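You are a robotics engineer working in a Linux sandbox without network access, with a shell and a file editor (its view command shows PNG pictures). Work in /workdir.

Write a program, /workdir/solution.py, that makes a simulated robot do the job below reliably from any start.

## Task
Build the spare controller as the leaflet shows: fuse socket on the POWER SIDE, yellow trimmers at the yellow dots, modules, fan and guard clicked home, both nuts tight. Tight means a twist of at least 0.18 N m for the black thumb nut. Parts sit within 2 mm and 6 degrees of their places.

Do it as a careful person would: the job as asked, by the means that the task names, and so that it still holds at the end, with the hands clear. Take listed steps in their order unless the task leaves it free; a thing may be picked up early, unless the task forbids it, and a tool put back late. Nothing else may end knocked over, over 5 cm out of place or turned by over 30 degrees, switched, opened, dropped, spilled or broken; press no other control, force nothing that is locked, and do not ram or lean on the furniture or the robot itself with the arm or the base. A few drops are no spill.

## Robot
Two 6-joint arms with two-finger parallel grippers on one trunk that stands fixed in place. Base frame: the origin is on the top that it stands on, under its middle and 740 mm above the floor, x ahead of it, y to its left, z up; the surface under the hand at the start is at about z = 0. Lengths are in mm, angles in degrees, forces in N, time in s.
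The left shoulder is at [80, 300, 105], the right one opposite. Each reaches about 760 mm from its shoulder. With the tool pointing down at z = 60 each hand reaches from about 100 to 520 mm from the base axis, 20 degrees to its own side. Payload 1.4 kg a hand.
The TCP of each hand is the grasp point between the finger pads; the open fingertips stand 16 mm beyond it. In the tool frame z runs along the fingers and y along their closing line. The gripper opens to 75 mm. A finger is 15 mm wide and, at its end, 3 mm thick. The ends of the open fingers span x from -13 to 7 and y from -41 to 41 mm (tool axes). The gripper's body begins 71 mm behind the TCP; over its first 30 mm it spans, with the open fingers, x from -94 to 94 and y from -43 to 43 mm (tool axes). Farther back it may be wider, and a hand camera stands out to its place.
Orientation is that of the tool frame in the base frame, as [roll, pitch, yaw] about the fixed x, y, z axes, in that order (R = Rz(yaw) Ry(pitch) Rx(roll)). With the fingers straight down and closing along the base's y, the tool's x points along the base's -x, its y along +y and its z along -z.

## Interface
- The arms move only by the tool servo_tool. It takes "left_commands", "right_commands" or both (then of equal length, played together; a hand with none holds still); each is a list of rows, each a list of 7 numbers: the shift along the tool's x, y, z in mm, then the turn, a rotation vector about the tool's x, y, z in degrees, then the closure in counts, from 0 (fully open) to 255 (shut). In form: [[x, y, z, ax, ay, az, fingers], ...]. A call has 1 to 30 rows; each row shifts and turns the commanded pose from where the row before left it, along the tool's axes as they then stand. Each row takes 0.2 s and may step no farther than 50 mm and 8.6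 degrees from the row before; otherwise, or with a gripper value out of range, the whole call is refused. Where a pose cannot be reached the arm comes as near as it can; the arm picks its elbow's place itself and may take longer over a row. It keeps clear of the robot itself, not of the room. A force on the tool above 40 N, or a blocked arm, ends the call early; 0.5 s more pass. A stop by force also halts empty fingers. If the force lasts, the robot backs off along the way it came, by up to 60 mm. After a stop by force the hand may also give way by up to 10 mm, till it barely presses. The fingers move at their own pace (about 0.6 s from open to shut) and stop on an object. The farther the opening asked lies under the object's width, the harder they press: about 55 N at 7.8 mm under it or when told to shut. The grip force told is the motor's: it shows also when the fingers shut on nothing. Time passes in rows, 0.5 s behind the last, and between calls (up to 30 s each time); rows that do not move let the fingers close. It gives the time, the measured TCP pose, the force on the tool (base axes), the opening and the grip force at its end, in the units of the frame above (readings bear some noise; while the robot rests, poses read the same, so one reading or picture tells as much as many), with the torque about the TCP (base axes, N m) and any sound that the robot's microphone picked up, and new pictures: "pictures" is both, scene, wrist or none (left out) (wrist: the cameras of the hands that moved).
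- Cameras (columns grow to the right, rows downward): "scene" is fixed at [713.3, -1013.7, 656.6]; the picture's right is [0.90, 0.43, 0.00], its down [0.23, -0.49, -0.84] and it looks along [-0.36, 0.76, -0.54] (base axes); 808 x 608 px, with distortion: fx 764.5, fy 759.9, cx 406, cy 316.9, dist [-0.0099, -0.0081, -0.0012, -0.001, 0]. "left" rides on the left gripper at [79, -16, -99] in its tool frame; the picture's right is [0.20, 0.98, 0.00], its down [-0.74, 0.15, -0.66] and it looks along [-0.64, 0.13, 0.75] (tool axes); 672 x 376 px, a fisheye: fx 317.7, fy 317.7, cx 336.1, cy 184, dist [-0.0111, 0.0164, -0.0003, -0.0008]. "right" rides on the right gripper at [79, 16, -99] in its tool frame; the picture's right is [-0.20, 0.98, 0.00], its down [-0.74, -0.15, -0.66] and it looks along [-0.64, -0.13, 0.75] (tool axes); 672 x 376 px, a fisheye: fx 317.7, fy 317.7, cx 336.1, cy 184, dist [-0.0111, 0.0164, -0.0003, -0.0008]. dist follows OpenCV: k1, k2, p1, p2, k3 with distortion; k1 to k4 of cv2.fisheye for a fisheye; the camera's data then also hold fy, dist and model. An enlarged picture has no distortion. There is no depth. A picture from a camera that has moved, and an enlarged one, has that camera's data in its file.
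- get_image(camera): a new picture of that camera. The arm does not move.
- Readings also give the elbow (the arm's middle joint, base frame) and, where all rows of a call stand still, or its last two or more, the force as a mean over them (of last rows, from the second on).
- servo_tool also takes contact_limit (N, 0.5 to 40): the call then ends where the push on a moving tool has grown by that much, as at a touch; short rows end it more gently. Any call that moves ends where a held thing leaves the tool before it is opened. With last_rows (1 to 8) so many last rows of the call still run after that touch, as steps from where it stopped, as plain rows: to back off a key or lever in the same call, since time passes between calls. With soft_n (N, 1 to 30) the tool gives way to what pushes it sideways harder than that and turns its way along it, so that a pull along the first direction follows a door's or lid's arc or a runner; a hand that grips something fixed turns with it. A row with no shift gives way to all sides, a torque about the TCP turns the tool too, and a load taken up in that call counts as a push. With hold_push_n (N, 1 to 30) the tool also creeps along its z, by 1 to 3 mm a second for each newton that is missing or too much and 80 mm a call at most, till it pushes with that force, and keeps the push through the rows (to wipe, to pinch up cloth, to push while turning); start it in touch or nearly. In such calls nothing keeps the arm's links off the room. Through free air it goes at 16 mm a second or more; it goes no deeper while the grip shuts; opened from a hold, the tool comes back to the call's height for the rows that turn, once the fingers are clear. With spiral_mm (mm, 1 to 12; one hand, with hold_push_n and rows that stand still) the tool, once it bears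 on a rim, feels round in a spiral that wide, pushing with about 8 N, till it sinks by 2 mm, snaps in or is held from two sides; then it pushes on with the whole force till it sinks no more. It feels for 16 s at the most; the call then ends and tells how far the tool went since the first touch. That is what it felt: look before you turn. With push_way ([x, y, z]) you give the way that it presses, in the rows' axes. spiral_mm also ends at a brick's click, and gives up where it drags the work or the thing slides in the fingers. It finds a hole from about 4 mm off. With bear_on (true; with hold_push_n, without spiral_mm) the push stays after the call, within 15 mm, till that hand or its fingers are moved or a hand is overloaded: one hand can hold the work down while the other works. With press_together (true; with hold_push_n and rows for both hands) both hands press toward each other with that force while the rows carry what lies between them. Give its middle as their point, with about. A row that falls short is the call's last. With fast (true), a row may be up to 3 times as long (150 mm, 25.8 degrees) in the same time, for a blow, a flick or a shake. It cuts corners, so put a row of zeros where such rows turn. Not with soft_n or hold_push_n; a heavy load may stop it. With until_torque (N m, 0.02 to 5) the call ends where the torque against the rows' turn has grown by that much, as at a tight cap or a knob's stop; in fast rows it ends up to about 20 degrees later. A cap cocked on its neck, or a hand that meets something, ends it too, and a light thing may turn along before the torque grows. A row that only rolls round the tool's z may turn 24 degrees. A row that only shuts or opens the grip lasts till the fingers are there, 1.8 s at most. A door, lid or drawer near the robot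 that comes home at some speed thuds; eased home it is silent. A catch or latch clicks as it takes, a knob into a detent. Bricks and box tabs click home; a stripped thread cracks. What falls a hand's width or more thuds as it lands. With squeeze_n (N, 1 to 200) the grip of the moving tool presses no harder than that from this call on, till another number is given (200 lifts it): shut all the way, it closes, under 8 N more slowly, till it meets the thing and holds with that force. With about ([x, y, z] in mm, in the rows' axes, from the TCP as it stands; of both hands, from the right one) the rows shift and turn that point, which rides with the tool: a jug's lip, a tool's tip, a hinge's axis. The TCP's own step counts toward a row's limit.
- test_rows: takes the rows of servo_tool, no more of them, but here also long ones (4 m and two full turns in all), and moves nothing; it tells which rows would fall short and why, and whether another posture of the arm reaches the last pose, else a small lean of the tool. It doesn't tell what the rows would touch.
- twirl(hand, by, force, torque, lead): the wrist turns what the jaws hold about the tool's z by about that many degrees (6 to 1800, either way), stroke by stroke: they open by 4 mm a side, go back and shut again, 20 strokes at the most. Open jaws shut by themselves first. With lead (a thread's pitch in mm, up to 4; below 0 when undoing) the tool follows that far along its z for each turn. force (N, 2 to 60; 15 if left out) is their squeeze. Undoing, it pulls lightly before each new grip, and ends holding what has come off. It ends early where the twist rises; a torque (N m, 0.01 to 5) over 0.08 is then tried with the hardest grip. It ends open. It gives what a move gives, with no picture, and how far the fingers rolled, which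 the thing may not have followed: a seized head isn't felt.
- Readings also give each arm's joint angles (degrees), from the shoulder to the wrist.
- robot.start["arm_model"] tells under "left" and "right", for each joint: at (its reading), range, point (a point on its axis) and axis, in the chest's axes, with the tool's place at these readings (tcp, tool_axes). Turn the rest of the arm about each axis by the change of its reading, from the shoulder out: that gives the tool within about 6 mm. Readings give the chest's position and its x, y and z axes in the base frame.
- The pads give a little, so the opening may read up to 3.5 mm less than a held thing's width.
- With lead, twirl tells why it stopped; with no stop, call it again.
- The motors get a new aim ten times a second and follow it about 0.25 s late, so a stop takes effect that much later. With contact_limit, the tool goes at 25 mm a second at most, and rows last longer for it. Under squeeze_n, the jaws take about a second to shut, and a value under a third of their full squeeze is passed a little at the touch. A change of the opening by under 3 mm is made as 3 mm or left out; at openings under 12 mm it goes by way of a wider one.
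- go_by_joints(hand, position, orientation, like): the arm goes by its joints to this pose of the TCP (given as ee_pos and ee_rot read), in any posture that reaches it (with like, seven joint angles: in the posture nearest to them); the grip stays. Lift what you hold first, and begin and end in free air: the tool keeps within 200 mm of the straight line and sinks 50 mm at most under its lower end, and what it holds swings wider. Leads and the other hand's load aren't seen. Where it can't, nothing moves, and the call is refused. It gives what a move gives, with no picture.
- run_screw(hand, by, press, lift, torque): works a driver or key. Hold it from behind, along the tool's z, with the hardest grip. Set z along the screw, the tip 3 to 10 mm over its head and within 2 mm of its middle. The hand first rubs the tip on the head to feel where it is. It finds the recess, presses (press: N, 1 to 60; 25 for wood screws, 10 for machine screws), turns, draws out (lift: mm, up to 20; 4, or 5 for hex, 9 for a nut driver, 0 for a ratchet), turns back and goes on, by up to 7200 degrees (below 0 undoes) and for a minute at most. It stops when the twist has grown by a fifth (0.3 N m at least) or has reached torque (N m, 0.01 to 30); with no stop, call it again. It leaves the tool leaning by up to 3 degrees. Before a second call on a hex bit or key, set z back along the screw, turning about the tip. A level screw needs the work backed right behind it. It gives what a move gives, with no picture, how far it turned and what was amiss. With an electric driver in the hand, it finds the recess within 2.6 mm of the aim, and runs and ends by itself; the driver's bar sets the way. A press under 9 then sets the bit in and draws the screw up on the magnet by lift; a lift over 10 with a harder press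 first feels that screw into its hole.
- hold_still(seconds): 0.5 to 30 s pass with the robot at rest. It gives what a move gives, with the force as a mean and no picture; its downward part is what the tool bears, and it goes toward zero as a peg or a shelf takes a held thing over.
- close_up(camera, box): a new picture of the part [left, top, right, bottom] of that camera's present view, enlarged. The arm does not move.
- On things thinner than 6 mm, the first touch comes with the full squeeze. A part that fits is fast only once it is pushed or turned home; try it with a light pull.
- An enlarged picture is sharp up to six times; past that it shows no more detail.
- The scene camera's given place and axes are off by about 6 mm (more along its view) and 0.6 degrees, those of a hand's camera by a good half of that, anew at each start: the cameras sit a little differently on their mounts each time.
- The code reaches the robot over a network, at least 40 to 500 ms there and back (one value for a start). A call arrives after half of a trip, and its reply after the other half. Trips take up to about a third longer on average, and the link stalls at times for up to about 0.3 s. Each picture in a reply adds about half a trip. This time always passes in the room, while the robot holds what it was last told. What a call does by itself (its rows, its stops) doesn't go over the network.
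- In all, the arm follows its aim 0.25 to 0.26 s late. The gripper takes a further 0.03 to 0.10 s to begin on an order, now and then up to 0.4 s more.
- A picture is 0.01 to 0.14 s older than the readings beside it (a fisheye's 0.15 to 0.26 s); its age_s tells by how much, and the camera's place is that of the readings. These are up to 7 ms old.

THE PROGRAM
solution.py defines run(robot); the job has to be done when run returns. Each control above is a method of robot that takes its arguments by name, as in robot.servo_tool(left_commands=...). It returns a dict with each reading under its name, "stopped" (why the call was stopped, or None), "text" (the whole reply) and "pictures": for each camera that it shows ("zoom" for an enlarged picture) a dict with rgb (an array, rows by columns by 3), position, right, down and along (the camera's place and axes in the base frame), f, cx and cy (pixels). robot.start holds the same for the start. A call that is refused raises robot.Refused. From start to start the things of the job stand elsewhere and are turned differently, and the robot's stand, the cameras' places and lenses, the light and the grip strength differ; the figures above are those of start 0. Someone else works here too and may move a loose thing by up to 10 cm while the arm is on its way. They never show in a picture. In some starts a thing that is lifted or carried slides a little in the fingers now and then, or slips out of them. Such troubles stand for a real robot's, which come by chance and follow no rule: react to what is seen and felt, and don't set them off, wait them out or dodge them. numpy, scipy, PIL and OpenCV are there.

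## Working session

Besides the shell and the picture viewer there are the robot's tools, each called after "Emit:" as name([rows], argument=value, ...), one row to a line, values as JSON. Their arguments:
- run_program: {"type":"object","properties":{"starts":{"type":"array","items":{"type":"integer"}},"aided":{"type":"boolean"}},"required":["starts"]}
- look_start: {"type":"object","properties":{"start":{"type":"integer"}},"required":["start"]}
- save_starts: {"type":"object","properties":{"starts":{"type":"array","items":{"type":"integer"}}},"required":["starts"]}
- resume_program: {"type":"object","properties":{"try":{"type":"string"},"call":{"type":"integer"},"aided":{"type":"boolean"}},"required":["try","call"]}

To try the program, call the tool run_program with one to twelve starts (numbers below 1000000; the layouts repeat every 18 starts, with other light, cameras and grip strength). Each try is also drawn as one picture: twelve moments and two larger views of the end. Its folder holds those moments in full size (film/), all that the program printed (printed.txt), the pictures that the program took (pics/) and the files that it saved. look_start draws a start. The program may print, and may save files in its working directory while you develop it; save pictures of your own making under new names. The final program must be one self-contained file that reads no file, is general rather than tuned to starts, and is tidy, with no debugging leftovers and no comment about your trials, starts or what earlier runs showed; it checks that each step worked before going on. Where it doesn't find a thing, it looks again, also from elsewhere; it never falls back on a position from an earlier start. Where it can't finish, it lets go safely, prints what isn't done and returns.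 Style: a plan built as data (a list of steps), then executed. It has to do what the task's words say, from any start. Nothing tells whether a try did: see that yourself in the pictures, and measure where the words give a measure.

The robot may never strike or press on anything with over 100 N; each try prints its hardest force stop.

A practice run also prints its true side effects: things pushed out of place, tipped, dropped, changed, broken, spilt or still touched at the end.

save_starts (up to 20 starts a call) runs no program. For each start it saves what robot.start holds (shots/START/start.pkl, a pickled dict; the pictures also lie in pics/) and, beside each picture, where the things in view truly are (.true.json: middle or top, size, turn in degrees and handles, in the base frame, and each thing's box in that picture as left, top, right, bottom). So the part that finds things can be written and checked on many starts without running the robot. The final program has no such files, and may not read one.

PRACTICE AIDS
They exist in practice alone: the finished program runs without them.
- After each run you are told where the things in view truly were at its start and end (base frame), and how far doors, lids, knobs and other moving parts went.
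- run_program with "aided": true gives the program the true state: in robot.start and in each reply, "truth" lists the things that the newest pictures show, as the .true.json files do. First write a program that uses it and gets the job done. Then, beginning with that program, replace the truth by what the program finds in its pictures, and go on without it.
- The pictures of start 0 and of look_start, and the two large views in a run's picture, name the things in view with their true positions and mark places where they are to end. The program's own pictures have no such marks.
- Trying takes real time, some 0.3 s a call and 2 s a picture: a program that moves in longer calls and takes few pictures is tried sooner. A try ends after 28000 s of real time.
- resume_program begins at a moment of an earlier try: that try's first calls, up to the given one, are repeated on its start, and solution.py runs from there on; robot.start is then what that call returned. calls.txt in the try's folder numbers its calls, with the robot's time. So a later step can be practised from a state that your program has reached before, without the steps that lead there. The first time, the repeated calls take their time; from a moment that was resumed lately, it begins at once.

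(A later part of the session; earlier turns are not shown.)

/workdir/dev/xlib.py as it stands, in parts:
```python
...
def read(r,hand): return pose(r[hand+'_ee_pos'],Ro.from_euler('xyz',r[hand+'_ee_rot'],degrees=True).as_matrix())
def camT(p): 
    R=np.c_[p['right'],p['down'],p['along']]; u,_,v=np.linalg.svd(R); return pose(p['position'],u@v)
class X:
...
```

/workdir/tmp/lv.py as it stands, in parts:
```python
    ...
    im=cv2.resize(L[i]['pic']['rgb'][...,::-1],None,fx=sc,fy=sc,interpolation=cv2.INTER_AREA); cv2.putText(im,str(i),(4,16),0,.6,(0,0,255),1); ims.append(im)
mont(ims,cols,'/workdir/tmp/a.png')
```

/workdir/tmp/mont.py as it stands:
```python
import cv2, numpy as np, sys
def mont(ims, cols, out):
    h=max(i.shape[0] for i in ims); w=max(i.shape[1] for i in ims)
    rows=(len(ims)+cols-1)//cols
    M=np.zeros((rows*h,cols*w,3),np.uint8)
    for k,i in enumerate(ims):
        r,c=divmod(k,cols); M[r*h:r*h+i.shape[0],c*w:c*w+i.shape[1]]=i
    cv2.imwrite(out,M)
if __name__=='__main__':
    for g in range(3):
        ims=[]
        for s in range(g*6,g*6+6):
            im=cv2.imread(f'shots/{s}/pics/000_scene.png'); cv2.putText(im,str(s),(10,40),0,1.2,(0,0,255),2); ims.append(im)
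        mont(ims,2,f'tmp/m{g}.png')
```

```bash
cd /workdir; cat > tmp/c1.py <<'E'
import sys; sys.path.insert(0,'/workdir/tmp')
from rect import *
L=pickle.load(open('runs/007_start11/log.pkl','rb'))
M=pickle.load(open('runs/006_start14/log.pkl','rb'))
def feat(c):
    l=np.log(np.asarray(c,float)+10); return np.array([l.mean(),l[0]-l[1],l[2]-l[1]])
def s(p,u,v): return feat(p['pic']['rgb'][v-1:v+2,u-1:u+2].reshape(-1,3).mean(0))
t=s(L[39],400,540); print('table',t,s(L[39],700,50)-t,s(L[39],700,350)-t,s(L[41],100,100)-t)
for n,p,u,v in [('wood',39,370,325),('wood',39,370,215+30),('wood',39,500,430),('red',39,78,183),('white',39,690,205),('black',39,150,88),('blackplug',39,100,420),('metal',39,88,450),('metal',39,80,515),('navy',39,95,516),('purple',40,780,291),('yellow',40,404,364),('board',40,400,440-130+130),('board',40,180,400),('green',40,380,215),('blue',41,250,300),('blueside',41,400,460),('blue',42,400,300),('leaflet',41,750,10),('plate',40,40,560)]:
    print(n,s(L[p],u,v)-t)
t=s(M[33],100,550); print('table',t,s(M[33],500,200)-t,s(M[37],600,100)-t,s(M[13],100,300)-t)
for n,p,u,v in [('purple',33,290,300),('purple',33,285,140),('metal',33,200,280),('black',33,370,280),('black',33,370,160),('yellow',37,355,395),('yellow',37,365,350),('finger',13,150,600),('finger',13,620,520),('blue',13,330,330),('red',41,330,350),('green',44,290,380),('wood',13,290,580)]:
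    print(n,s(M[p],u,v)-t)
for k in [0,1,2,3,4,5,6,7,8,9,10,11,12,13,14,15,16,17]:
    d=pickle.load(open(f'shots/{k}/start.pkl','rb'))
    out=[]
    for c in ('scene','left','right'):
        l=np.log(d['pictures'][c]['rgb'][::4,::4].reshape(-1,3)+10.); f=np.c_[l.mean(1),l[:,0]-l[:,1],l[:,2]-l[:,1]]
        m=(f[:,1]>.12)&(f[:,2]<-.15); out.append(np.median(f[m],0))
    print(k,*out)
E
python3 tmp/c1.py
```

```text
table [ 4.83  0.16 -0.21] [-0.18  0.01 -0.01] [-0.04 -0.01 -0.02] [-0.04  0.01 -0.02]
wood [ 0.33 -0.06 -0.08]
wood [ 0.39 -0.08 -0.04]
wood [ 0.4  -0.08 -0.01]
red [-0.33  0.99  0.1 ]
white [ 0.46 -0.19  0.22]
black [-1.18 -0.08  0.12]
blackplug [-0.49 -0.21  0.26]
metal [ 0.74 -0.17  0.21]
metal [ 0.42 -0.2   0.24]
navy [ 0.28 -0.33  0.49]
purple [0.22 0.   0.66]
yellow [ 0.12 -0.08 -0.73]
board [-0.42 -0.22  0.26]
board [-0.24 -0.62 -0.01]
green [ 0.05 -0.85 -0.23]
blue [ 0.21 -0.66  0.47]
blueside [-0.16 -0.55  0.42]
blue [ 0.32 -0.65  0.46]
leaflet [ 0.49 -0.18  0.18]
plate [-0.08 -0.22  0.26]
table [ 4.75  0.26 -0.33] [-0.74  0.    0.  ] [-0.55  0.03 -0.02] [ 0.17 -0.    0.02]
purple [-0.27  0.25  1.01]
purple [-0.64  0.27  0.86]
metal [ 0.3  -0.19  0.24]
black [-0.92 -0.18  0.25]
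black [-1.3  -0.05  0.12]
yellow [-0.37 -0.01 -0.84]
yellow [-0.59 -0.01 -0.94]
finger [-0.95 -0.18  0.21]
finger [-0.92 -0.12  0.19]
blue [ 0.19 -0.64  0.5 ]
red [-0.46  0.87  0.16]
green [-0.1  -0.86 -0.26]
wood [ 0.48 -0.04 -0.08]
0 [ 4.87  0.19 -0.27] [ 4.64  0.26 -0.31] [ 4.87  0.2  -0.28]
1 [ 4.91  0.25 -0.29] [ 4.52  0.24 -0.29] [ 4.88  0.27 -0.33]
2 [ 4.52  0.26 -0.31] [ 4.48  0.25 -0.26] [ 4.69  0.24 -0.28]
3 [ 4.72  0.2  -0.29] [ 4.64  0.22 -0.32] [ 4.58  0.26 -0.33]
4 [ 4.88  0.22 -0.33] [ 4.8   0.2  -0.32] [ 4.67  0.21 -0.32]
5 [ 4.81  0.24 -0.29] [ 4.85  0.2  -0.27] [ 4.79  0.22 -0.27]
6 [ 4.91  0.2  -0.33] [ 4.81  0.25 -0.34] [ 4.62  0.26 -0.32]
7 [ 4.68  0.21 -0.29] [ 4.59  0.23 -0.28] [ 4.66  0.26 -0.32]
8 [ 4.8   0.21 -0.28] [ 4.56  0.27 -0.3 ] [ 4.76  0.21 -0.3 ]
9 [ 4.59  0.25 -0.32] [ 4.64  0.26 -0.31] [ 4.86  0.27 -0.33]
10 [ 4.95  0.23 -0.28] [ 4.88  0.23 -0.28] [ 4.75  0.25 -0.31]
11 [ 4.8   0.14 -0.21] [ 4.8   0.18 -0.24] [ 4.77  0.2  -0.26]
12 [ 4.69  0.22 -0.27] [ 4.48  0.2  -0.27] [ 4.49  0.21 -0.27]
13 [ 4.73  0.2  -0.26] [ 4.53  0.23 -0.28] [ 4.8   0.22 -0.29]
14 [ 4.7   0.22 -0.27] [ 4.53  0.18 -0.26] [ 4.8   0.26 -0.32]
15 [ 4.84  0.21 -0.33] [ 4.76  0.26 -0.37] [ 4.78  0.28 -0.38]
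16 [ 4.85  0.23 -0.33] [ 4.72  0.26 -0.35] [ 5.01  0.28 -0.36]
17 [ 4.74  0.25 -0.33] [ 4.46  0.24 -0.33] [ 4.81  0.23 -0.33]
```

```bash
mkdir -p /workdir/src; cd /workdir; cat > src/a_head.py <<'E'
"""Builds the spare controller as its leaflet shows.

Every part is found by fitting a model of it to the pictures. A planner chains grasps and
stopovers until a part can be set on its seat from above. Lengths are in mm, angles in degrees.
"""
import itertools
from dataclasses import dataclass, field

import cv2
import numpy as np
from scipy.spatial.transform import Rotation

# ---------------------------------------------------------------- poses

UP = np.array([0.0, 0.0, 1.0])
inv = np.linalg.inv
norm = np.linalg.norm


def pose(shift=(0, 0, 0), turn=(0, 0, 0)):
    """A 4 x 4 pose from a shift and a rotation vector."""
    matrix = np.eye(4)
    matrix[:3, :3] = cv2.Rodrigues(np.radians(np.asarray(turn, float)))[0]
    matrix[:3, 3] = shift
    return matrix


def spin(x=0, y=0, z=0):
    return pose(turn=(x, y, z))


def moved(frame, shift):
    """The same pose, shifted along the outer axes."""
    return pose(shift) @ frame


def placed(frame, point):
    """The same attitude at another point."""
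    return moved(frame, np.asarray(point) - frame[:3, 3])


def turn_of(frame):
    return np.degrees(Rotation.from_matrix(frame[:3, :3]).as_rotvec())


def heading(vector):
    return np.degrees(np.arctan2(vector[1], vector[0]))


def angle_between(a, b):
    return np.degrees(np.arctan2(norm(np.cross(a, b)), np.dot(a, b)))


def carry(frame, points):
    """Points, given in a frame or a stack of frames, in the outer axes."""
    points = np.asarray(points, float)
    if frame.ndim == 2:
        return points @ frame[:3, :3].T + frame[:3, 3]
    return points @ frame[:, :3, :3].transpose(0, 2, 1) + frame[:, None, :3, 3]


def offset(frame, target):
    """Shift and turn, in the outer axes, that take a frame to a target."""
    return np.r_[target[:3, 3] - frame[:3, 3], turn_of(target @ inv(frame))]


def nudged(frame, step):
    """The inverse of offset."""
    return placed(spin(*step[3:]) @ frame, frame[:3, 3] + step[:3])


def aligning(a, b):
    """The least turn that lays direction a along direction b."""
    axis = np.cross(a, b)
    return spin(*axis / (norm(axis) + 1e-12) * angle_between(a, b))

E
cat > src/b_shape.py <<'E'

# ---------------------------------------------------------------- shapes

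# Mean and spread of each paint's brightness, redness and blueness, as logs over the bench's.
PAINTS = {
    "bench": ((-0.15, 0.0, 0.0), (0.35, 0.04, 0.04)),
    "wood": ((0.25, -0.06, -0.07), (0.3, 0.04, 0.05)),
    "black": ((-1.0, -0.16, 0.2), (0.35, 0.08, 0.1)),
    "metal": ((0.3, -0.19, 0.24), (0.4, 0.06, 0.07)),
    "white": ((0.4, -0.19, 0.23), (0.3, 0.05, 0.06)),
    "blue": ((0.05, -0.62, 0.47), (0.35, 0.1, 0.08)),
    "board": ((-0.35, -0.65, 0.0), (0.3, 0.15, 0.1)),
    "green": ((-0.1, -0.85, -0.2), (0.35, 0.15, 0.12)),
    "red": ((-0.35, 0.8, 0.15), (0.3, 0.25, 0.1)),
    "purple": ((-0.3, 0.15, 0.85), (0.4, 0.14, 0.2)),
    "navy": ((-0.3, -0.7, 0.9), (0.4, 0.2, 0.2)),
    "yellow": ((-0.2, -0.03, -0.8), (0.4, 0.08, 0.22)),
    "any": ((0.0, 0.0, 0.0), (1.0, 0.6, 0.6)),
}
PAINT = {name: number for number, name in enumerate(PAINTS)}
ANY = PAINT["any"]


@dataclass
class Solid:
    """A convex body between two outlines, each counter-clockwise as seen from the top."""
    foot: np.ndarray
    top: np.ndarray
    paint: str
    rounding: float = 0.0


def prism(outline, z, paint, rounding=0.0):
    foot, top = (np.c_[outline, np.full(len(outline), height)] for height in z)
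    return Solid(foot, top, paint, rounding)


def span(half, middle=0.0):
    return middle - half, middle + half


def box(x, y, z, paint, rounding=0.0):
    return prism([(x[0], y[0]), (x[1], y[0]), (x[1], y[1]), (x[0], y[1])], z, paint, rounding)


def rod(x, y, radius, z, paint, sides=12, start=0.0):
    angles = np.radians(start + np.arange(sides) * 360 / sides)
    return prism(np.c_[x + radius * np.cos(angles), y + radius * np.sin(angles)], z, paint)


def dot(x, y, radius, z, paint, sides=12):
    """A round mark or hole in a face at height z."""
    return rod(x, y, radius, (z - 0.05, z + 0.02), paint, sides)


def walls(x, y, thick, z, paint):
    return [box(x, (y[0], y[0] + thick), z, paint), box(x, (y[1] - thick, y[1]), z, paint),
            box((x[0], x[0] + thick), y, z, paint), box((x[1] - thick, x[1]), y, z, paint)]


class Shape:
    """Painted convex solids, with their faces as planes and their edges as segments."""

    def __init__(self, solids):
        self.solids = solids
        normals, points, paints, first, edges, sides, rounding = [], [], [], [], [], [], []
        for solid in solids:
            count, start = len(solid.foot), len(normals)
            first.append(start)
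            for i in range(count):
                j = (i + 1) % count
                normals.append(np.cross(solid.top[j] - solid.foot[i], solid.top[i] - solid.foot[j]))
                points.append((solid.top[i] + solid.top[j] + solid.foot[i] + solid.foot[j]) / 4)
                edges += [(solid.foot[i], solid.foot[j]), (solid.top[i], solid.top[j]),
                          (solid.foot[j], solid.top[j])]
                sides += [(start + i, start + count), (start + i, start + count + 1),
                          (start + i, start + j)]
            for ring, sign in ((solid.foot, -1), (solid.top, 1)):
                normals.append(sign * np.cross(ring, np.roll(ring, -1, 0)).sum(0))
                points.append(ring.mean(0))
            paints += [PAINT[solid.paint]] * (count + 2)
            rounding += [solid.rounding] * 3 * count
        self.normals = np.array(normals) / norm(normals, axis=1)[:, None]
        self.levels = (self.normals * points).sum(1)
        self.paints, self.first = np.array(paints), np.array(first + [len(normals)])
        self.edges, self.sides, self.rounding = np.array(edges), np.array(sides), np.array(rounding)
        corners = [np.r_[solid.foot, solid.top] for solid in solids]
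        self.bounds = np.array([(points.min(0), points.max(0)) for points in corners])
        self.corners = np.concatenate(corners)
        self.middle = (self.corners.min(0) + self.corners.max(0)) / 2
        self.radius = norm(self.corners - self.middle, axis=1).max()

    def cast(self, eye, rays):
        """For unit rays from the eye: how far each goes, and the face that it meets (or -1)."""
        depth, face = np.full(len(rays), np.inf), np.full(len(rays), -1)
        middles = self.bounds.mean(1) - eye
        reach = (middles ** 2).sum(1) - (np.ptp(self.bounds, axis=1) ** 2).sum(1) / 4
        near = (middles @ rays.T) ** 2 >= reach[:, None]
        gaps = self.levels - self.normals @ eye
        for start, end, aimed in zip(self.first, self.first[1:], near):
            aimed = np.flatnonzero(aimed)
            slope = rays[aimed] @ self.normals[start:end].T + 1e-12
            cut = gaps[start:end] / slope
            entries = np.where(slope < 0, cut, -np.inf)
            entry = entries.max(1)
            hit = (entry < np.where(slope > 0, cut, np.inf).min(1)) & (entry > 0)
            hit &= entry < depth[aimed]
            depth[aimed[hit]], face[aimed[hit]] = entry[hit], start + entries[hit].argmax(1)
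        return depth, face

    def edge_points(self, edge, share, eye):
        """Points along edges, where their rounding shows them to the eye."""
        start, end = self.edges[edge, 0], self.edges[edge, 1]
        points = start + (end - start) * share[:, None]
        normals = self.normals[self.sides[edge]]
        outward = normals.sum(1)
        across = np.cross(end - start, points - eye)
        across *= np.sign((across * outward).sum(1))[:, None]
        facing = (normals * (eye - points)[:, None]).sum(2) > 0
        shown = np.where(facing.all(1)[:, None], outward, across)
        shown /= norm(shown, axis=1)[:, None] + 1e-9
        return points + self.rounding[edge, None] * (shown - outward)

E
cat > src/d_view.py <<'E'

# ---------------------------------------------------------------- pictures

def tones(rgb):
    """Log brightness, redness and blueness."""
    logs = np.log(np.asarray(rgb, np.float32) + 10)
    return np.stack([logs.mean(-1), logs[..., 0] - logs[..., 1], logs[..., 2] - logs[..., 1]], -1)


def bench_tone(rgb):
    """The bench is the one large brown thing in view; all paints are judged against it."""
    tone = tones(rgb[::4, ::4]).reshape(-1, 3)
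    brown = (abs(tone[:, 1] - 0.23) < 0.13) & (abs(tone[:, 2] + 0.3) < 0.15)
    return np.median(tone[brown], 0) if brown.mean() > 0.05 else None


def likeness(tone, paint):
    """From 0 to 1, how well tones go with a paint, or each with its own paint."""
    mean, spread = np.moveaxis(np.array(list(PAINTS.values()), np.float32)[paint], -2, 0)
    return (1 + (((tone - mean) / spread) ** 2).sum(-1) / 6) ** -3


def camera_pose(picture):
    frame = pose(picture["position"])
    frame[:3, :3] = Rotation.from_matrix(
        np.c_[picture["right"], picture["down"], picture["along"]]).as_matrix()
    return frame


def lookup(image, pixels):
    """Interpolated values of an image at an array of pixel places."""
    flat = np.float32(pixels).reshape(len(pixels), -1, 2)
    values = cv2.remap(image, flat, None, cv2.INTER_LINEAR, borderMode=cv2.BORDER_REPLICATE)
    return values.reshape(pixels.shape[:-1] + image.shape[2:])


@dataclass
class Fit:
    """A shape's pose in a view, with the shares of its edges and paints that bear it out."""
    pose: np.ndarray
    edges: float = 0.0
    paints: float = 0.0
    shown: float = 0.0
    spread: np.ndarray = None

    @property
    def score(self):
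        return self.edges * self.paints


class View:
    """An enlarged picture, free of distortion, and the pose of its camera."""

    def __init__(self, picture, camera, white, blockers=()):
        self.rgb = np.float32(picture["rgb"])
        self.focal, self.centre = picture["f"], np.array([picture["cx"], picture["cy"]]) - 0.5
        self.size = np.array(self.rgb.shape[1::-1])
        self.camera, self.white, self.blockers = camera, np.float32(white), list(blockers)
        self.blurs = {}

    @property
    def eye(self):
        return self.camera[:3, 3]

    def blurred(self, width):
        width = round(float(width), 1)
        if width not in self.blurs:
            self.blurs[width] = cv2.GaussianBlur(self.rgb, (0, 0), width)
        return self.blurs[width]

    def tones_at(self, pixels, blur=0.8):
        return tones(lookup(self.blurred(blur), pixels)) - self.white

    def project(self, points):
        seen = carry(inv(self.camera), points)
        return self.centre + self.focal * seen[..., :2] / np.maximum(seen[..., 2:], 1)

    def rays(self, pixels):
        rays = np.c_[(pixels - self.centre) / self.focal, np.ones(len(pixels))]
        return rays / norm(rays, axis=1)[:, None] @ self.camera[:3, :3].T

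    def on_level(self, pixels, height):
        rays = self.rays(np.atleast_2d(pixels))
        return self.eye + rays * ((height - self.eye[2]) / np.minimum(rays[:, 2:], -1e-3))

    def scale(self, point):
        """Pixels to a millimetre at a point."""
        return self.focal / max(carry(inv(self.camera), point)[2], 1)

    def inside(self, pixels, margin=0):
        return ((pixels >= margin) & (pixels <= self.size - 1 - margin)).all(-1)

    def cast(self, shape, frame, pixels):
        return shape.cast(carry(inv(frame), self.eye), self.rays(pixels) @ frame[:3, :3])

    def hidden(self, pixels, depth):
        """Where a known thing stands nearer than these depths."""
        covered = np.zeros(len(pixels), bool)
        for shape, frame in self.blockers:
            covered |= self.cast(shape, frame, pixels)[0] < depth
        return covered

    def outline(self, shape, frame, samples):
        """Samples of the edges that show: edge, share along it, normal, and the paint each side."""
        eye = carry(inv(frame), self.eye)
        normals = shape.normals[shape.sides]
        facing = (normals * (eye - shape.edges[:, :1])).sum(2) > 0
        sharp = (normals[:, 0] * normals[:, 1]).sum(1) < 0.6
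        ends = self.project(carry(frame, shape.edges.reshape(-1, 3))).reshape(-1, 2, 2)
        lengths = norm(ends[:, 1] - ends[:, 0], axis=1)
        lengths *= (facing[:, 0] != facing[:, 1]) | (facing.all(1) & sharp)
        lengths = np.where(lengths > 1.5, np.minimum(lengths, self.size.max()), 0)
        marks = np.arange(0.5, samples) * lengths.sum() / samples
        edge = np.minimum(np.searchsorted(lengths.cumsum(), marks), len(lengths) - 1)
        share = 1 - (lengths.cumsum()[edge] - marks) / (lengths[edge] + 1e-9)
        share = np.clip(share, 0.06, 0.94)
        points = shape.edges[edge, 0] + share[:, None] * np.diff(shape.edges[edge], axis=1)[:, 0]
        pixels, depth = self.project(carry(frame, points)), norm(points - eye, axis=1)
        along = (ends[edge, 1] - ends[edge, 0]) / (lengths[edge, None] + 1e-9)
        across = along[:, ::-1] * (1, -1)
        depths, faces = zip(*(self.cast(shape, frame, pixels + side * across) for side in (-0.3, 0.3)))
        slack = 0.25 + 2.5 / self.scale(carry(frame, shape.middle))
        shows = abs(np.minimum(*depths) - depth) < slack
        beside = [self.cast(shape, frame, pixels + side * across) for side in (-2.0, 2.0)]
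        paints = np.array([np.where(face < 0, ANY, shape.paints[face]) for _, face in beside]).T
        bend = (shape.normals[faces[0]] * shape.normals[faces[1]]).sum(1)
        step = abs(np.minimum(depths[0], 1e5) - np.minimum(depths[1], 1e5))
        shows &= (paints[:, 0] != paints[:, 1]) | (bend < 0.6) | (step > 2 * slack)
        clear = shows & self.inside(pixels, 3)
        for side in (-3.0, 3.0):
            clear[clear] = ~self.hidden((pixels + side * across)[clear], depth[clear])
        return edge[clear], share[clear], across[clear], paints[clear], clear.sum() / max(shows.sum(), 1)

    def find_edges(self, pixels, across, paints, reach):
        """Along each normal: how far off the likeliest edge lies, and how much it counts."""
        stride = max(1.0, round(reach / 8))
        steps = np.arange(-np.ceil(reach / stride) - 3, np.ceil(reach / stride) + 4) * stride
        lines = pixels[:, None] + steps[:, None] * across[:, None]
        along = 1.5 * stride * across[:, None, ::-1] * (1, -1)
        image = self.blurred(0.7 * stride)
        colours = sum(lookup(image, lines + side * along) for side in (-1, 0, 1)) / 3
        slope = norm(colours[:, 2:] - colours[:, :-2], axis=2) / (colours[:, 1:-1].mean(2) + 40)
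        strength = slope[:, 2:-2]
        peak = (strength >= slope[:, 1:-3]) & (strength > slope[:, 3:-1]) & (strength > 0.03)
        tone = tones(colours) - self.white
        merit = peak * strength / (strength + 0.12) * np.exp(-0.7 * (steps[3:-3] / reach) ** 2)
        differ = paints[:, :1] != paints[:, 1:]
        for side, (own, far) in enumerate(((tone[:, 1:-5], tone[:, 5:-1]), (tone[:, 5:-1], tone[:, 1:-5]))):
            paint = paints[:, side, None]
            good, other = likeness(own, paint) ** 0.5, likeness(far, paint) ** 0.5
            merit *= np.where(paint == ANY, 1, (0.15 + good) * (1 - 0.7 * differ * other))
        rows, best = np.arange(len(pixels)), merit.argmax(1)
        before, at, after = (slope[rows, best + k] for k in (1, 2, 3))
        fine = np.clip(0.5 * (before - after) / np.minimum(before - 2 * at + after, -1e-6), -0.5, 0.5)
        weight = (merit[rows, best] > 0) * at / (at + 0.12) * np.where(differ[:, 0], 1.0, 0.35)
        return steps[3 + best] + fine * stride, weight

    def refine(self, shape, guess, spread, reach, samples=900):
        """Fits the shape's edges, within reach (mm) of a guess with this spread (mm, degrees)."""
        pivot = pose(shape.middle)
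        prior = np.diag(1 / np.repeat(spread, 6 // len(spread)) ** 2)
        frame, hessian = guess, prior
        reach = float(np.clip(reach * self.scale(carry(guess, shape.middle)), 3, 48))
        for reach in [reach] + [r for r in (32, 16, 8, 4) if r < reach] + [3, 3]:
            edge, share, across, paints, shown = self.outline(shape, frame, samples)
            if len(edge) < 15:
                return Fit(guess)
            points = shape.edge_points(edge, share, carry(inv(frame), self.eye))
            pixels = self.project(carry(frame, points))
            gap, weight = self.find_edges(pixels, across, paints, reach)
            found = pixels + gap[:, None] * across
            planes = np.cross(self.rays(found), self.rays(found + across[:, ::-1] * (1, -1)))
            planes /= norm(planes, axis=1)[:, None]
            for tolerance in np.array([0.6, 0.35, 0.25, 0.25]) * reach:
                world = carry(frame, points)
                levers = planes * (self.focal / carry(inv(self.camera), world)[:, 2:])
                miss = ((world - self.eye) * levers).sum(1)
                rates = np.c_[levers, np.radians(np.cross(world - carry(frame, shape.middle), levers))]
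                trust = weight / (1 + (miss / tolerance) ** 2) ** 2 * 60 / len(edge) / tolerance ** 2
                hessian = rates.T * trust @ rates + prior
                pull = prior @ offset(frame @ pivot, guess @ pivot) - rates.T @ (trust * miss)
                frame = nudged(frame @ pivot, np.linalg.solve(hessian, pull)) @ inv(pivot)
        worth = np.where(paints[:, 0] != paints[:, 1], 1.0, 0.2)
        allowed = max(1.2, 0.25 * self.scale(carry(frame, shape.middle)))
        edges = np.average((abs(miss) < allowed) * np.minimum(weight / worth / 0.45, 1), weights=worth)
        return Fit(frame, edges, self.agreement(shape, frame), shown, inv(hessian))

    def agreement(self, shape, frame):
        """How well the shape's paints show where this pose puts them."""
        corners = self.project(carry(frame, shape.corners))
        low, high = np.clip([corners.min(0), corners.max(0)], 0, self.size - 1)
        pixels = np.stack(np.meshgrid(*np.linspace(low, high, 44).T), -1).reshape(-1, 2)
        depth, face = self.cast(shape, frame, pixels)
        shows = (face >= 0) & (shape.paints[face] != ANY)
        shows[shows] = ~self.hidden(pixels[shows], depth[shows])
        if shows.sum() < 10:
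            return 0.0
        paints = shape.paints[face[shows]]
        good = np.minimum(2 * likeness(self.tones_at(pixels[shows]), paints) ** 0.5, 1)
        return np.average(good, weights=np.bincount(paints)[paints] ** -0.5)

    def search(self, shape, guesses, reach, keep=3, cells=26):
        """Slides the shape's painted image over the picture; gives the best of the shifted guesses."""
        middle = carry(guesses[0], shape.middle)
        cell = 2 * shape.radius * self.scale(middle) / cells
        half, slide = cells // 2 + 3, int(np.ceil(reach * self.scale(middle) / cell))
        steps = np.arange(-half - slide, half + slide + 1) * cell
        field_ = self.project(middle) + np.stack(np.meshgrid(steps, steps), -1)
        tone = self.tones_at(field_, max(0.5, 0.25 * cell))
        flat = field_.reshape(-1, 2)
        known = self.inside(flat) & ~self.hidden(flat, norm(middle - self.eye) - shape.radius / 3)
        known = known.reshape(tone.shape[:2])
        paints = np.setdiff1d(shape.paints, ANY)
        maps = {paint: np.float32(known * (np.minimum(1.6 * likeness(tone, paint) ** 0.5, 1) - 0.4))
                for paint in paints}
        own = np.max([maps[paint] for paint in paints], 0)
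        window = field_[slide:len(steps) - slide, slide:len(steps) - slide] - self.project(middle)
        results = []
        for guess in guesses:
            anchor = carry(guess, shape.middle)
            face = self.cast(shape, guess, window.reshape(-1, 2) + self.project(anchor))[1]
            drawn = np.where(face < 0, -1, shape.paints[face]).reshape(window.shape[:2])
            halo = np.float32(cv2.dilate(np.uint8(drawn >= 0), np.ones((5, 5))) & (drawn < 0))
            score = -0.4 * cv2.matchTemplate(own, halo / max(halo.sum(), 1), cv2.TM_CCORR)
            areas = {paint: (drawn == paint).sum() for paint in paints}
            total = sum(area ** 0.5 for area in areas.values())
            for paint, area in areas.items():
                if area:
                    mask = np.float32((drawn == paint) / area ** 0.5 / total)
                    score += cv2.matchTemplate(maps[paint], mask, cv2.TM_CCORR)
            row, column = np.unravel_index(score.argmax(), score.shape)
            spot = self.on_level(field_[row + half, column + half], anchor[2])[0]
            results.append((score[row, column], moved(guess, spot - anchor)))
        return sorted(results, key=lambda result: -result[0])[:keep]

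E
cat > dev/lib.py <<'E'
"""loads the source pieces into one namespace"""
import glob,os
def source(upto='z'):
    return ''.join(open(f).read() for f in sorted(glob.glob('/workdir/src/*.py')) if os.path.basename(f)[0]<=upto)
exec(compile(source(os.environ.get('UPTO','z')),'solution_src','exec'))
import pickle,sys,time,json
np.set_printoptions(precision=2,suppress=True,linewidth=200)
def draw(v,items,sc=1.0,txt=''):
    im=cv2.resize(np.uint8(v.rgb[...,::-1]),None,fx=sc,fy=sc,interpolation=cv2.INTER_AREA if sc<1 else cv2.INTER_CUBIC)
    for shape,T,col in items:
        e,s,a,p,_=v.outline(shape,T,2500)
        if len(e)==0: continue
        px=(v.project(carry(T,shape.edge_points(e,s,carry(inv(T),v.eye))))+.5)*sc-.5
        for u,w in np.round(px).astype(int):
            if 0<=w<im.shape[0] and 0<=u<im.shape[1]: im[w,u]=col
    for k,t in enumerate(txt.split('\n')): cv2.putText(im,t,(3,13+14*k),0,.45,(255,255,255),1)
    return im
def mont(ims, cols, out='/workdir/tmp/a.png'):
    h=max(i.shape[0] for i in ims); w=max(i.shape[1] for i in ims)
    M=np.zeros(((len(ims)+cols-1)//cols*h,cols*w,3),np.uint8)
    for k,i in enumerate(ims):
        r,c=divmod(k,cols); M[r*h:r*h+i.shape[0],c*w:c*w+i.shape[1]]=i
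    cv2.imwrite(out,M)
def readT(r,h):
    T=pose(r[h+'_ee_pos']); T[:3,:3]=Rotation.from_euler('xyz',r[h+'_ee_rot'],degrees=True).as_matrix(); return T
def whites(start):
    d=pickle.load(open(f'/workdir/shots/{start}/start.pkl','rb'))
    return {c:bench_tone(p['rgb']) for c,p in d['pictures'].items()}
def truth(start):
    seen={}
    for c in ['scene','left','right']:
        for t in json.load(open(f'/workdir/shots/{start%18}/pics/000_{c}.true.json'))['things']: seen[(t['name'],tuple(t['centre']))]=t
    return list(seen.values())
E
cat > dev/models.py <<'E'
from lib import *
def base(p): return Shape([box(span(83),span(53),(0,p['floor']),'blue'),*walls(span(83),span(53),p['wall'],(0,p['rim']),'blue'),
    box(span(p['lug']),span(p['lugw']),(0,p['lugh']),'blue'),
    *[rod(x*p['px'],y*p['py'],p['pr'],(3,p['ph']),'blue') for x in(-1,0,1) for y in(-1,1)],
    *[rod(x*p['bx'],0,p['br'],(3,p['bh']),'metal') for x in(-1,1)],
    *[rod(x*p['sx'],0,p['sr'],(3,55),'any',8) for x in(-1,1)],*[rod(x*p['sx'],0,p['sr'],(55,p['sh']),'metal',8) for x in(-1,1)]])
P={}
P['base']=dict(floor=3,wall=3,rim=16,lug=105,lugw=12,lugh=3,px=70,py=40,pr=5,ph=9,bx=95,br=4.5,bh=5,sx=68,sr=2.5,sh=66)
def board(p):
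    t=p['t']; z=(t,p['sh']); w=p['w']
    S=[box(span(78),span(48),(0,t),'board')]
    for k in range(-2,3): S+=walls(span(p['dx'],k*p['pitch']),span(p['dy'],p['y']),w,z,'black')+[dot(k*p['pitch'],p['doty'],p['dotr'],t,'yellow')]
    S+=walls(span(p['rx'],p['rX']),span(p['ry'],p['rY']),w,z,'black')+walls(span(p['tx'],p['tX']),span(p['ty'],p['tY']),w,z,'green')+walls(span(p['fx'],p['fX']),span(p['fy'],p['fY']),w,z,'black')
    S+=[dot(x*p['hx'],0,p['hr'],t,'any') for x in(-1,1)]
    S+=[box(span(p['cx'],p['cX']),span(p['cx'],p['cY']),(t,p['ch']),'black')]
    for x in (p['k1'],p['k2']): S+=[rod(x,p['kY'],p['kr'],(t,p['kh']),'black'),dot(x,p['kY'],p['kr2'],p['kh'],'white')]
    S+=[box(span(p['sx']),span(p['sy'],p['sY']),(t,p['sb']),'metal')]+[box(span(p['ft'],x),span(p['sy'],p['sY']),(t,p['top']),'metal') for x in np.linspace(-1,1,7)*(p['sx']-p['ft'])]
    return Shape(S)
P['board']=dict(t=1.6,sh=7.6,w=2.4,dx=8.7,dy=11.2,pitch=26,y=26.8,doty=10.8,dotr=2.6,rx=12,rX=45.5,ry=8.5,rY=-32.5,tx=13,tX=0,ty=6,tY=-35.5,fx=10.8,fX=-45.8,fy=4.5,fY=-33.5,hx=68,hr=3.25,cx=7,cX=38,cY=-8,ch=3,k1=-34,k2=-46,kY=-8,kr=4,kh=11,kr2=3.4,sx=15,sy=7,sY=-8,sb=4,ft=.6,top=20)
def hood(p): return Shape([box(span(83),span(53),(0,p['h']),'blue'),*walls(span(p['c'],p['cx']),span(p['c'],p['cy']),p['w'],(p['h'],p['top']),'blue'),dot(0,0,p['r'],p['h'],'any',24),*[dot(x*p['hx'],0,p['hr'],p['h'],'any') for x in(-1,1)]])
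P['hood']=dict(h=35,c=28.4,cx=0,cy=0,w=3,top=45,r=22,hx=68,hr=3.5)
def driver(p): return Shape([box(span(p['px']),span(p['py']),(0,p['ph']),'black',p['pr']),box(span(8),span(11),(p['ph'],p['b']),'purple',.3),
    box(span(p['hx']),(p['h0'],p['h1']),(p['b'],p['top']),'metal',.3),box(span(p['tx']),(p['t0'],p['t1']),(p['b'],p['th']),'yellow',.5)])
P['driver']=dict(px=6,py=8.5,ph=10,pr=.5,b=11.6,hx=7,h0=-3.5,h1=10,top=24,tx=4,t0=-10,t1=-5.5,th=15.5)
def fuse(p): return Shape([box(span(p['px']),span(p['py']),(0,p['ph']),'red',p['r']),box(span(9.5),span(p['y']),(p['ph'],p['top']),'red',p['r'])])
P['fuse']=dict(px=8.5,py=2.5,ph=8,y=3.5,top=21,r=.5)
def term(p): return Shape([box(span(p['px']),span(p['py']),(0,p['ph']),'green',p['r']),box(span(11),span(p['y']),(p['ph'],p['top']),'green',p['r']),*[rod(k*p['s'],0,p['sr'],(p['top'],p['sh']),'metal',8) for k in(-1.5,-.5,.5,1.5)]])
P['term']=dict(px=10.5,py=4.5,ph=8,y=6.5,top=21,r=.5,s=5,sr=1.8,sh=21.8)
def radio(p): return Shape([box(span(p['px']),span(p['py']),(0,p['ph']),'black',.5),box(span(12.5),span(p['y']),(p['ph'],p['b']),'navy',.3),box((p['c0'],p['c1']),span(p['cy']),(p['b'],p['top']),'metal',.5)])
P['radio']=dict(px=9.5,py=6,ph=10,y=8,b=11.6,c0=-9,c1=9,cy=6.5,top=20)
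def fan(p):
    c=25-p['c']
    return Shape([prism([(-c,-25),(c,-25),(25,-c),(25,c),(c,25),(-c,25),(-25,c),(-25,-c)],(0,p['h']),'black'),dot(0,0,p['r'],p['h'],'white',16)])
P['fan']=dict(c=2.5,h=20,r=8.5)
def guard(p):
    S=walls(span(28),span(28),p['w'],(0,p['h']),'white')
    S+=[box(span(28),span(28),(p['h']-p['t'],p['h']),'white')]
    S+=[box(span(p['g'],x*p['s']),span(p['g'],y*p['s']),(p['h']-.05,p['h']+.02),'any') for x in(-1.5,-.5,.5,1.5) for y in(-1.5,-.5,.5,1.5)]
    return Shape(S)
P['guard']=dict(w=2.7,h=10,t=3,g=4.2,s=10.8)
def nut(p):
    return Shape([rod(0,0,p['r'],(0,p['h']),'black',8),rod(0,0,p['hex'],(p['h']-.05,p['h']+.02),'metal',6),dot(0,0,p['hole'],p['h']+.02,'black')])
P['nut']=dict(r=13.5,h=15,hex=4.6,hole=2.5)
F=dict(base=base,board=board,hood=hood,driver=driver,fuse=fuse,term=term,radio=radio,fan=fan,guard=guard,nut=nut)
RESTS={k:[np.eye(4)] for k in F}
RESTS['driver']=[spin(y=94),spin(y=-94)]
for k in('fuse','term','radio'): RESTS[k]=[spin(x=90)]
def guesses(shape,rests,P,n=24,z=0):
    out=[]
    for r in rests:
        for a in np.arange(n)*360/n:
            T=spin(z=a)@r; m=carry(T,shape.middle); out.append(moved(T,(P[0]-m[0],P[1]-m[1],z-carry(T,shape.corners)[:,2].min())))
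    return out
def blockers(l):
    if l['cam']=='scene': return []
    T=readT(l['r'],l['cam']); w=l['r'][l['cam']+'_gripper_width']/2
    def ring(x0,x1,y0,y1,z): return np.array([(x0,y0,z),(x1,y0,z),(x1,y1,z),(x0,y1,z)],float)
    S=[Solid(ring(-95,12,w-4,w+34,-66),ring(-10,12,w-4,w+8,20),'black'),Solid(ring(-95,12,-w-34,-w+4,-66),ring(-10,12,-w-8,-w+4,20),'black'),box((-95,12),(-70,70),(-90,-55),'black')]
    return [(Shape(S),T)]
E
cat > dev/fit1.py <<'E'
from models import *
NAME={'circuit board':'board','blue hood':'hood','motor driver':'driver','red fuse':'fuse','terminal block':'term','radio module':'radio','black fan':'fan','white fan guard':'guard','black thumb nut':'nut','base':'base'}
out=[];ims={}
for run,st in (('006_start14',14),('007_start11',11)):
    L=pickle.load(open(f'/workdir/runs/{run}/log.pkl','rb')); W=whites(st)
    for i,l in enumerate(L):
        k=NAME.get(l['tag'])
        if k is None or k=='radio': continue
        v=View(l['pic'],camera_pose(l['pic']),W[l['cam']],blockers(l)); S=F[k](P[k])
        c=v.on_level(v.size/2,8)[0]
        if k=='base': c={14:(396,-245),11:(290,49)}[st]
        else: c=min((t['centre'] for t in truth(st) if t['name']==l['tag']),key=lambda q:norm(q-c))
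        t0=time.time()
        G=v.search(S,guesses(S,RESTS[k],c),20,keep=3,cells=26 if S.radius<50 else 44); t1=time.time()
        fits=[v.refine(S,g,(10,10,8,4,4,10),S.radius*.12) for s,g in G]; t2=time.time()
        b=max(fits,key=lambda f:f.score)
        b=v.refine(S,b.pose,(10,10,8,4,4,10),1)
        print(st,i,k,np.array([s for s,g in G]),np.array([f.score for f in fits]),'%.2f %.2f %.2f'%(b.edges,b.paints,b.shown),carry(b.pose,S.middle),'%.2f %.2f'%(t1-t0,t2-t1))
        out.append((run,st,i,k,b.pose,b.score))
        ims.setdefault(k,[]).append(draw(v,[(S,b.pose,(0,255,255))],.45,f'{st} {i} {b.edges:.2f} {b.paints:.2f}'))
pickle.dump(out,open('/workdir/tmp/fit1.pkl','wb'))
mont(ims['base'][::3]+ims['board']+ims['hood'],6,'/workdir/tmp/a.png')
mont(sum([ims[k] for k in ('driver','fuse','term','fan','guard','nut')],[]),6,'/workdir/tmp/b.png')
E
cd dev; time python3 fit1.py
```

```text
14 7 base [0.46 0.46 0.4 ] [0.72 0.71 0.24] 0.75 0.95 0.94 [ 382.23 -254.24   23.33] 0.06 0.16
14 8 base [0.48 0.48 0.39] [0.85 0.86 0.87] 0.88 0.96 0.87 [ 383.13 -247.14   33.98] 0.05 0.13
14 9 base [0.5  0.5  0.33] [0.83 0.81 0.13] 0.88 0.90 1.00 [ 383.41 -260.64   29.68] 0.05 0.13
14 10 base [0.45 0.45 0.44] [0.84 0.82 0.54] 0.84 0.96 0.93 [ 376.76 -254.42   21.19] 0.05 0.16
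14 11 base [0.44 0.44 0.44] [0.9  0.88 0.9 ] 0.92 0.97 0.92 [ 376.77 -248.46   27.26] 0.05 0.16
14 12 base [0.45 0.45 0.43] [0.42 0.4  0.33] 0.52 0.81 0.92 [ 368.75 -243.86   29.  ] 0.05 0.15
14 13 base [0.52 0.52 0.38] [0.56 0.54 0.85] 0.89 0.96 0.91 [ 382.32 -248.58   30.32] 0.05 0.15
14 14 base [0.47 0.47 0.42] [0.67 0.65 0.63] 0.66 0.96 0.92 [ 377.1  -250.97   20.95] 0.05 0.16
14 15 base [0.45 0.45 0.45] [0.51 0.49 0.76] 0.90 0.94 0.93 [ 379.1  -246.21   25.95] 0.05 0.16
14 16 base [0.34 0.34 0.33] [0.83 0.84 0.84] 0.94 0.90 0.81 [ 373.9  -258.57   33.5 ] 0.05 0.15
14 17 base [0.46 0.46 0.31] [0.77 0.79 0.14] 0.87 0.90 0.96 [ 384.71 -256.84   27.62] 0.05 0.13
14 18 base [0.49 0.49 0.39] [0.63 0.63 0.26] 0.68 0.92 0.89 [ 386.52 -245.45   25.2 ] 0.05 0.15
14 19 base [0.47 0.47 0.31] [0.8  0.8  0.13] 0.89 0.89 1.00 [ 383.68 -258.91   28.75] 0.05 0.13
14 20 base [0.45 0.45 0.45] [0.63 0.54 0.28] 0.69 0.92 0.91 [ 375.35 -251.57   21.66] 0.05 0.16
14 21 base [0.51 0.51 0.4 ] [0.58 0.59 0.59] 0.64 0.91 0.94 [ 380.24 -252.71   30.59] 0.05 0.15
14 22 base [0.45 0.45 0.31] [0.48 0.48 0.24] 0.63 0.80 0.94 [ 391.76 -265.56   26.72] 0.05 0.14
14 23 base [0.47 0.47 0.43] [0.88 0.87 0.89] 0.93 0.95 0.98 [ 377.18 -248.29   27.06] 0.05 0.16
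14 24 base [0.47 0.47 0.42] [0.49 0.53 0.51] 0.56 0.94 0.93 [ 377.53 -246.93   31.97] 0.05 0.16
14 25 base [0.48 0.48 0.34] [0.63 0.63 0.26] 0.69 0.90 0.96 [ 385.08 -252.89   33.42] 0.05 0.14
14 26 base [0.45 0.45 0.43] [0.88 0.88 0.87] 0.92 0.95 0.91 [ 377.35 -249.01   29.37] 0.05 0.16
14 27 base [0.45 0.45 0.43] [0.87 0.88 0.87] 0.92 0.95 0.95 [ 375.4  -248.45   27.06] 0.05 0.16
14 28 base [0.46 0.46 0.4 ] [0.8  0.79 0.76] 0.69 0.97 0.92 [ 380.28 -246.46   30.91] 0.05 0.16
14 29 board [ 0.12 -0.01 -0.02] [0.52 0.11 0.15] 0.83 0.63 0.98 [ 105.46 -100.84   19.96] 0.09 0.20
14 30 board [-0.08 -0.08 -0.08] [0.11 0.1  0.09] 0.30 0.38 0.99 [132.14 -76.19   9.57] 0.09 0.20
14 31 board [-0.01 -0.02 -0.02] [0.11 0.09 0.15] 0.35 0.45 0.96 [ 103.3  -102.82   11.66] 0.09 0.19
14 32 driver [0.31 0.29 0.25] [0.64 0.67 0.49] 0.84 0.81 1.00 [ 363.37 -121.15    5.7 ] 0.09 0.11
14 33 driver [0.36 0.33 0.29] [0.51 0.48 0.41] 0.63 0.82 1.00 [ 357.53 -118.19    3.34] 0.09 0.11
14 34 driver [0.44 0.39 0.31] [0.58 0.55 0.31] 0.65 0.91 1.00 [ 352.96 -126.35    9.01] 0.09 0.12
14 35 driver [0.38 0.3  0.27] [0.74 0.7  0.42] 0.83 0.88 1.00 [ 408.69 -547.7     8.08] 0.09 0.11
14 36 driver [0.33 0.3  0.23] [0.67 0.67 0.28] 0.80 0.84 1.00 [ 409.79 -541.13    5.2 ] 0.09 0.11
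14 37 driver [0.38 0.36 0.24] [0.65 0.68 0.37] 0.78 0.84 1.00 [ 400.54 -539.79    6.44] 0.09 0.11
14 38 driver [0.37 0.31 0.29] [0.6  0.64 0.29] 0.72 0.83 1.00 [ 451.28 -371.37    9.87] 0.09 0.11
14 39 driver [0.4  0.34 0.3 ] [0.66 0.65 0.42] 0.71 0.90 1.00 [ 445.27 -365.39    9.82] 0.09 0.11
14 40 driver [0.43 0.39 0.27] [0.61 0.58 0.33] 0.74 0.89 1.00 [ 437.99 -370.75    4.03] 0.10 0.11
14 41 fuse [0.46 0.46 0.45] [0.33 0.52 0.49] 0.60 0.89 1.00 [ 260.95 -441.19   -6.25] 0.02 0.11
14 42 fuse [0.45 0.44 0.44] [0.54 0.47 0.66] 0.79 0.83 1.00 [ 281.51 -428.66   -2.29] 0.02 0.12
14 43 fuse [0.42 0.42 0.42] [0.43 0.74 0.43] 0.86 0.85 1.00 [ 272.81 -425.36   -1.64] 0.02 0.11
14 44 term [0.39 0.38 0.38] [0.4  0.29 0.39] 0.54 0.76 1.00 [ 543.39 -240.24    2.85] 0.03 0.11
14 45 term [0.45 0.45 0.4 ] [0.52 0.57 0.34] 0.72 0.82 1.00 [ 535.57 -235.6     3.02] 0.03 0.11
14 46 term [0.54 0.53 0.53] [0.48 0.56 0.44] 0.66 0.88 1.00 [ 529.96 -243.87   12.07] 0.03 0.11
14 47 nut [0.39 0.39 0.39] [0.49 0.48 0.51] 0.65 0.78 1.00 [ 487.59 -215.96    6.21] 0.02 0.12
14 48 nut [0.38 0.38 0.38] [0.54 0.55 0.5 ] 0.68 0.79 1.00 [ 479.37 -213.14    4.5 ] 0.02 0.12
14 49 nut [0.38 0.38 0.37] [0.46 0.46 0.51] 0.64 0.79 1.00 [ 476.36 -217.28    4.29] 0.02 0.12
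14 50 nut [0.42 0.42 0.41] [0.59 0.59 0.49] 0.70 0.84 1.00 [ 495.16 -308.12    6.35] 0.02 0.12
14 51 nut [0.49 0.49 0.49] [0.57 0.56 0.51] 0.62 0.89 1.00 [ 496.17 -299.65    3.17] 0.02 0.12
14 52 nut [0.44 0.44 0.44] [0.56 0.56 0.5 ] 0.68 0.84 1.00 [ 484.62 -306.18    8.03] 0.02 0.12
11 9 board [0.06 0.05 0.01] [0.66 0.32 0.16] 0.85 0.77 1.00 [126.86 127.26  17.48] 0.09 0.20
11 10 board [ 0.1   0.07 -0.  ] [0.22 0.51 0.13] 0.78 0.66 0.90 [127.62 129.73  20.87] 0.09 0.19
11 11 board [0.11 0.1  0.02] [0.6  0.21 0.15] 0.83 0.73 0.91 [128.84 129.49  18.39] 0.09 0.20
11 12 board [0.1  0.08 0.04] [0.56 0.22 0.15] 0.78 0.71 0.99 [125.35 131.01  18.75] 0.09 0.20
11 13 board [0.15 0.09 0.08] [0.57 0.17 0.14] 0.78 0.75 0.97 [126.88 130.95  18.53] 0.09 0.21
11 19 fan [0.5 0.5 0.5] [0.66 0.66 0.66] 0.74 0.91 1.00 [ 440.3  -104.01    9.93] 0.03 0.13
11 20 fan [0.52 0.52 0.52] [0.64 0.64 0.64] 0.69 0.92 1.00 [ 440.62 -103.79    7.73] 0.03 0.14
11 21 fan [0.5 0.5 0.5] [0.62 0.62 0.62] 0.70 0.89 1.00 [ 440.29 -100.54    9.24] 0.03 0.13
11 22 fan [0.46 0.46 0.46] [0.56 0.57 0.57] 0.65 0.87 1.00 [439.52 -97.67   9.12] 0.03 0.12
11 23 fan [0.36 0.36 0.36] [0.57 0.56 0.56] 0.74 0.76 1.00 [438.49 -98.83  11.06] 0.03 0.14
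11 24 guard [0.6 0.6 0.6] [0.53 0.51 0.52] 0.57 0.93 1.00 [ 384.49 -341.84    4.16] 0.04 0.17
11 25 guard [0.57 0.57 0.57] [0.56 0.56 0.56] 0.59 0.96 1.00 [ 387.68 -338.47    5.31] 0.04 0.16
11 26 guard [0.56 0.56 0.56] [0.53 0.53 0.53] 0.57 0.95 1.00 [ 388.33 -338.      3.23] 0.04 0.17
11 27 guard [0.5 0.5 0.5] [0.51 0.5  0.51] 0.54 0.93 1.00 [ 389.81 -337.14    5.69] 0.04 0.17
11 28 guard [0.47 0.47 0.47] [0.47 0.48 0.48] 0.56 0.85 1.00 [ 387.9  -335.67    4.82] 0.04 0.16
11 34 base [0.47 0.47 0.41] [0.53 0.54 0.52] 0.57 0.94 0.94 [296.09  63.27  33.52] 0.06 0.17
11 35 base [0.46 0.46 0.4 ] [0.88 0.89 0.36] 0.91 0.96 0.86 [293.05  61.32  35.44] 0.05 0.16
11 36 base [0.45 0.45 0.36] [0.64 0.64 0.64] 0.65 0.98 0.87 [299.58  62.85  29.4 ] 0.05 0.16
11 37 base [0.42 0.42 0.32] [0.42 0.42 0.15] 0.49 0.87 0.93 [294.39  77.38  31.21] 0.05 0.16
11 38 base [0.44 0.44 0.33] [0.63 0.6  0.29] 0.68 0.89 0.87 [283.08  71.03  31.21] 0.06 0.17
11 40 board [0.37 0.15 0.15] [0.72 0.12 0.14] 0.79 0.89 1.00 [129.72 109.49  19.65] 0.09 0.24
11 41 hood [0.63 0.63 0.61] [0.95 0.95 0.95] 0.96 0.98 1.00 [377.59 348.47  28.27] 0.03 0.16
11 42 base [0.6 0.6 0.4] [0.87 0.86 0.31] 0.88 0.98 1.00 [287.83  48.78  39.98] 0.05 0.16
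11 43 board [0.21 0.08 0.06] [0.54 0.12 0.11] 0.71 0.76 0.99 [135.8  101.7    7.93] 0.09 0.21
11 44 board [0.22 0.1  0.07] [0.39 0.13 0.21] 0.54 0.72 1.00 [138.39  95.13  10.09] 0.09 0.21
11 45 board [0.16 0.06 0.04] [0.58 0.11 0.1 ] 0.82 0.70 1.00 [140.32 100.69   7.57] 0.09 0.21
11 46 board [0.22 0.05 0.04] [0.68 0.13 0.12] 0.87 0.78 0.97 [141.98 100.59   9.17] 0.09 0.20
11 47 board [0.28 0.06 0.02] [0.62 0.21 0.09] 0.82 0.74 1.00 [142.88 105.18   7.92] 0.09 0.21
11 48 hood [0.6  0.6  0.55] [0.93 0.94 0.93] 0.95 0.99 0.99 [386.84 352.39  17.92] 0.04 0.17
11 49 hood [0.57 0.57 0.53] [0.92 0.91 0.92] 0.94 0.97 0.96 [390.68 350.85  18.98] 0.04 0.15
11 50 hood [0.57 0.57 0.55] [0.95 0.95 0.95] 0.95 0.99 0.92 [393.42 353.89  21.52] 0.04 0.14
11 51 hood [0.53 0.53 0.51] [0.91 0.91 0.91] 0.95 0.95 0.95 [390.05 355.85  20.26] 0.04 0.14
11 52 hood [0.53 0.53 0.52] [0.89 0.89 0.89] 0.94 0.95 0.95 [389.22 356.59  21.41] 0.04 0.14
11 53 base [0.51 0.51 0.37] [0.88 0.89 0.18] 0.92 0.98 0.94 [295.79  39.56  32.36] 0.06 0.18
11 54 base [0.53 0.53 0.37] [0.57 0.58 0.3 ] 0.64 0.91 0.95 [297.22  34.69  29.87] 0.06 0.18
11 55 base [0.48 0.48 0.35] [0.58 0.6  0.38] 0.65 0.93 0.88 [307.84  39.56  32.84] 0.06 0.18
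11 56 base [0.48 0.48 0.36] [0.69 0.69 0.32] 0.72 0.97 0.80 [307.53  44.87  27.55] 0.06 0.18
11 57 base [0.53 0.53 0.35] [0.68 0.69 0.22] 0.73 0.96 0.92 [304.66  47.94  30.25] 0.06 0.18
real	0m21.846s
user	0m21.646s
sys	0m0.324s
```

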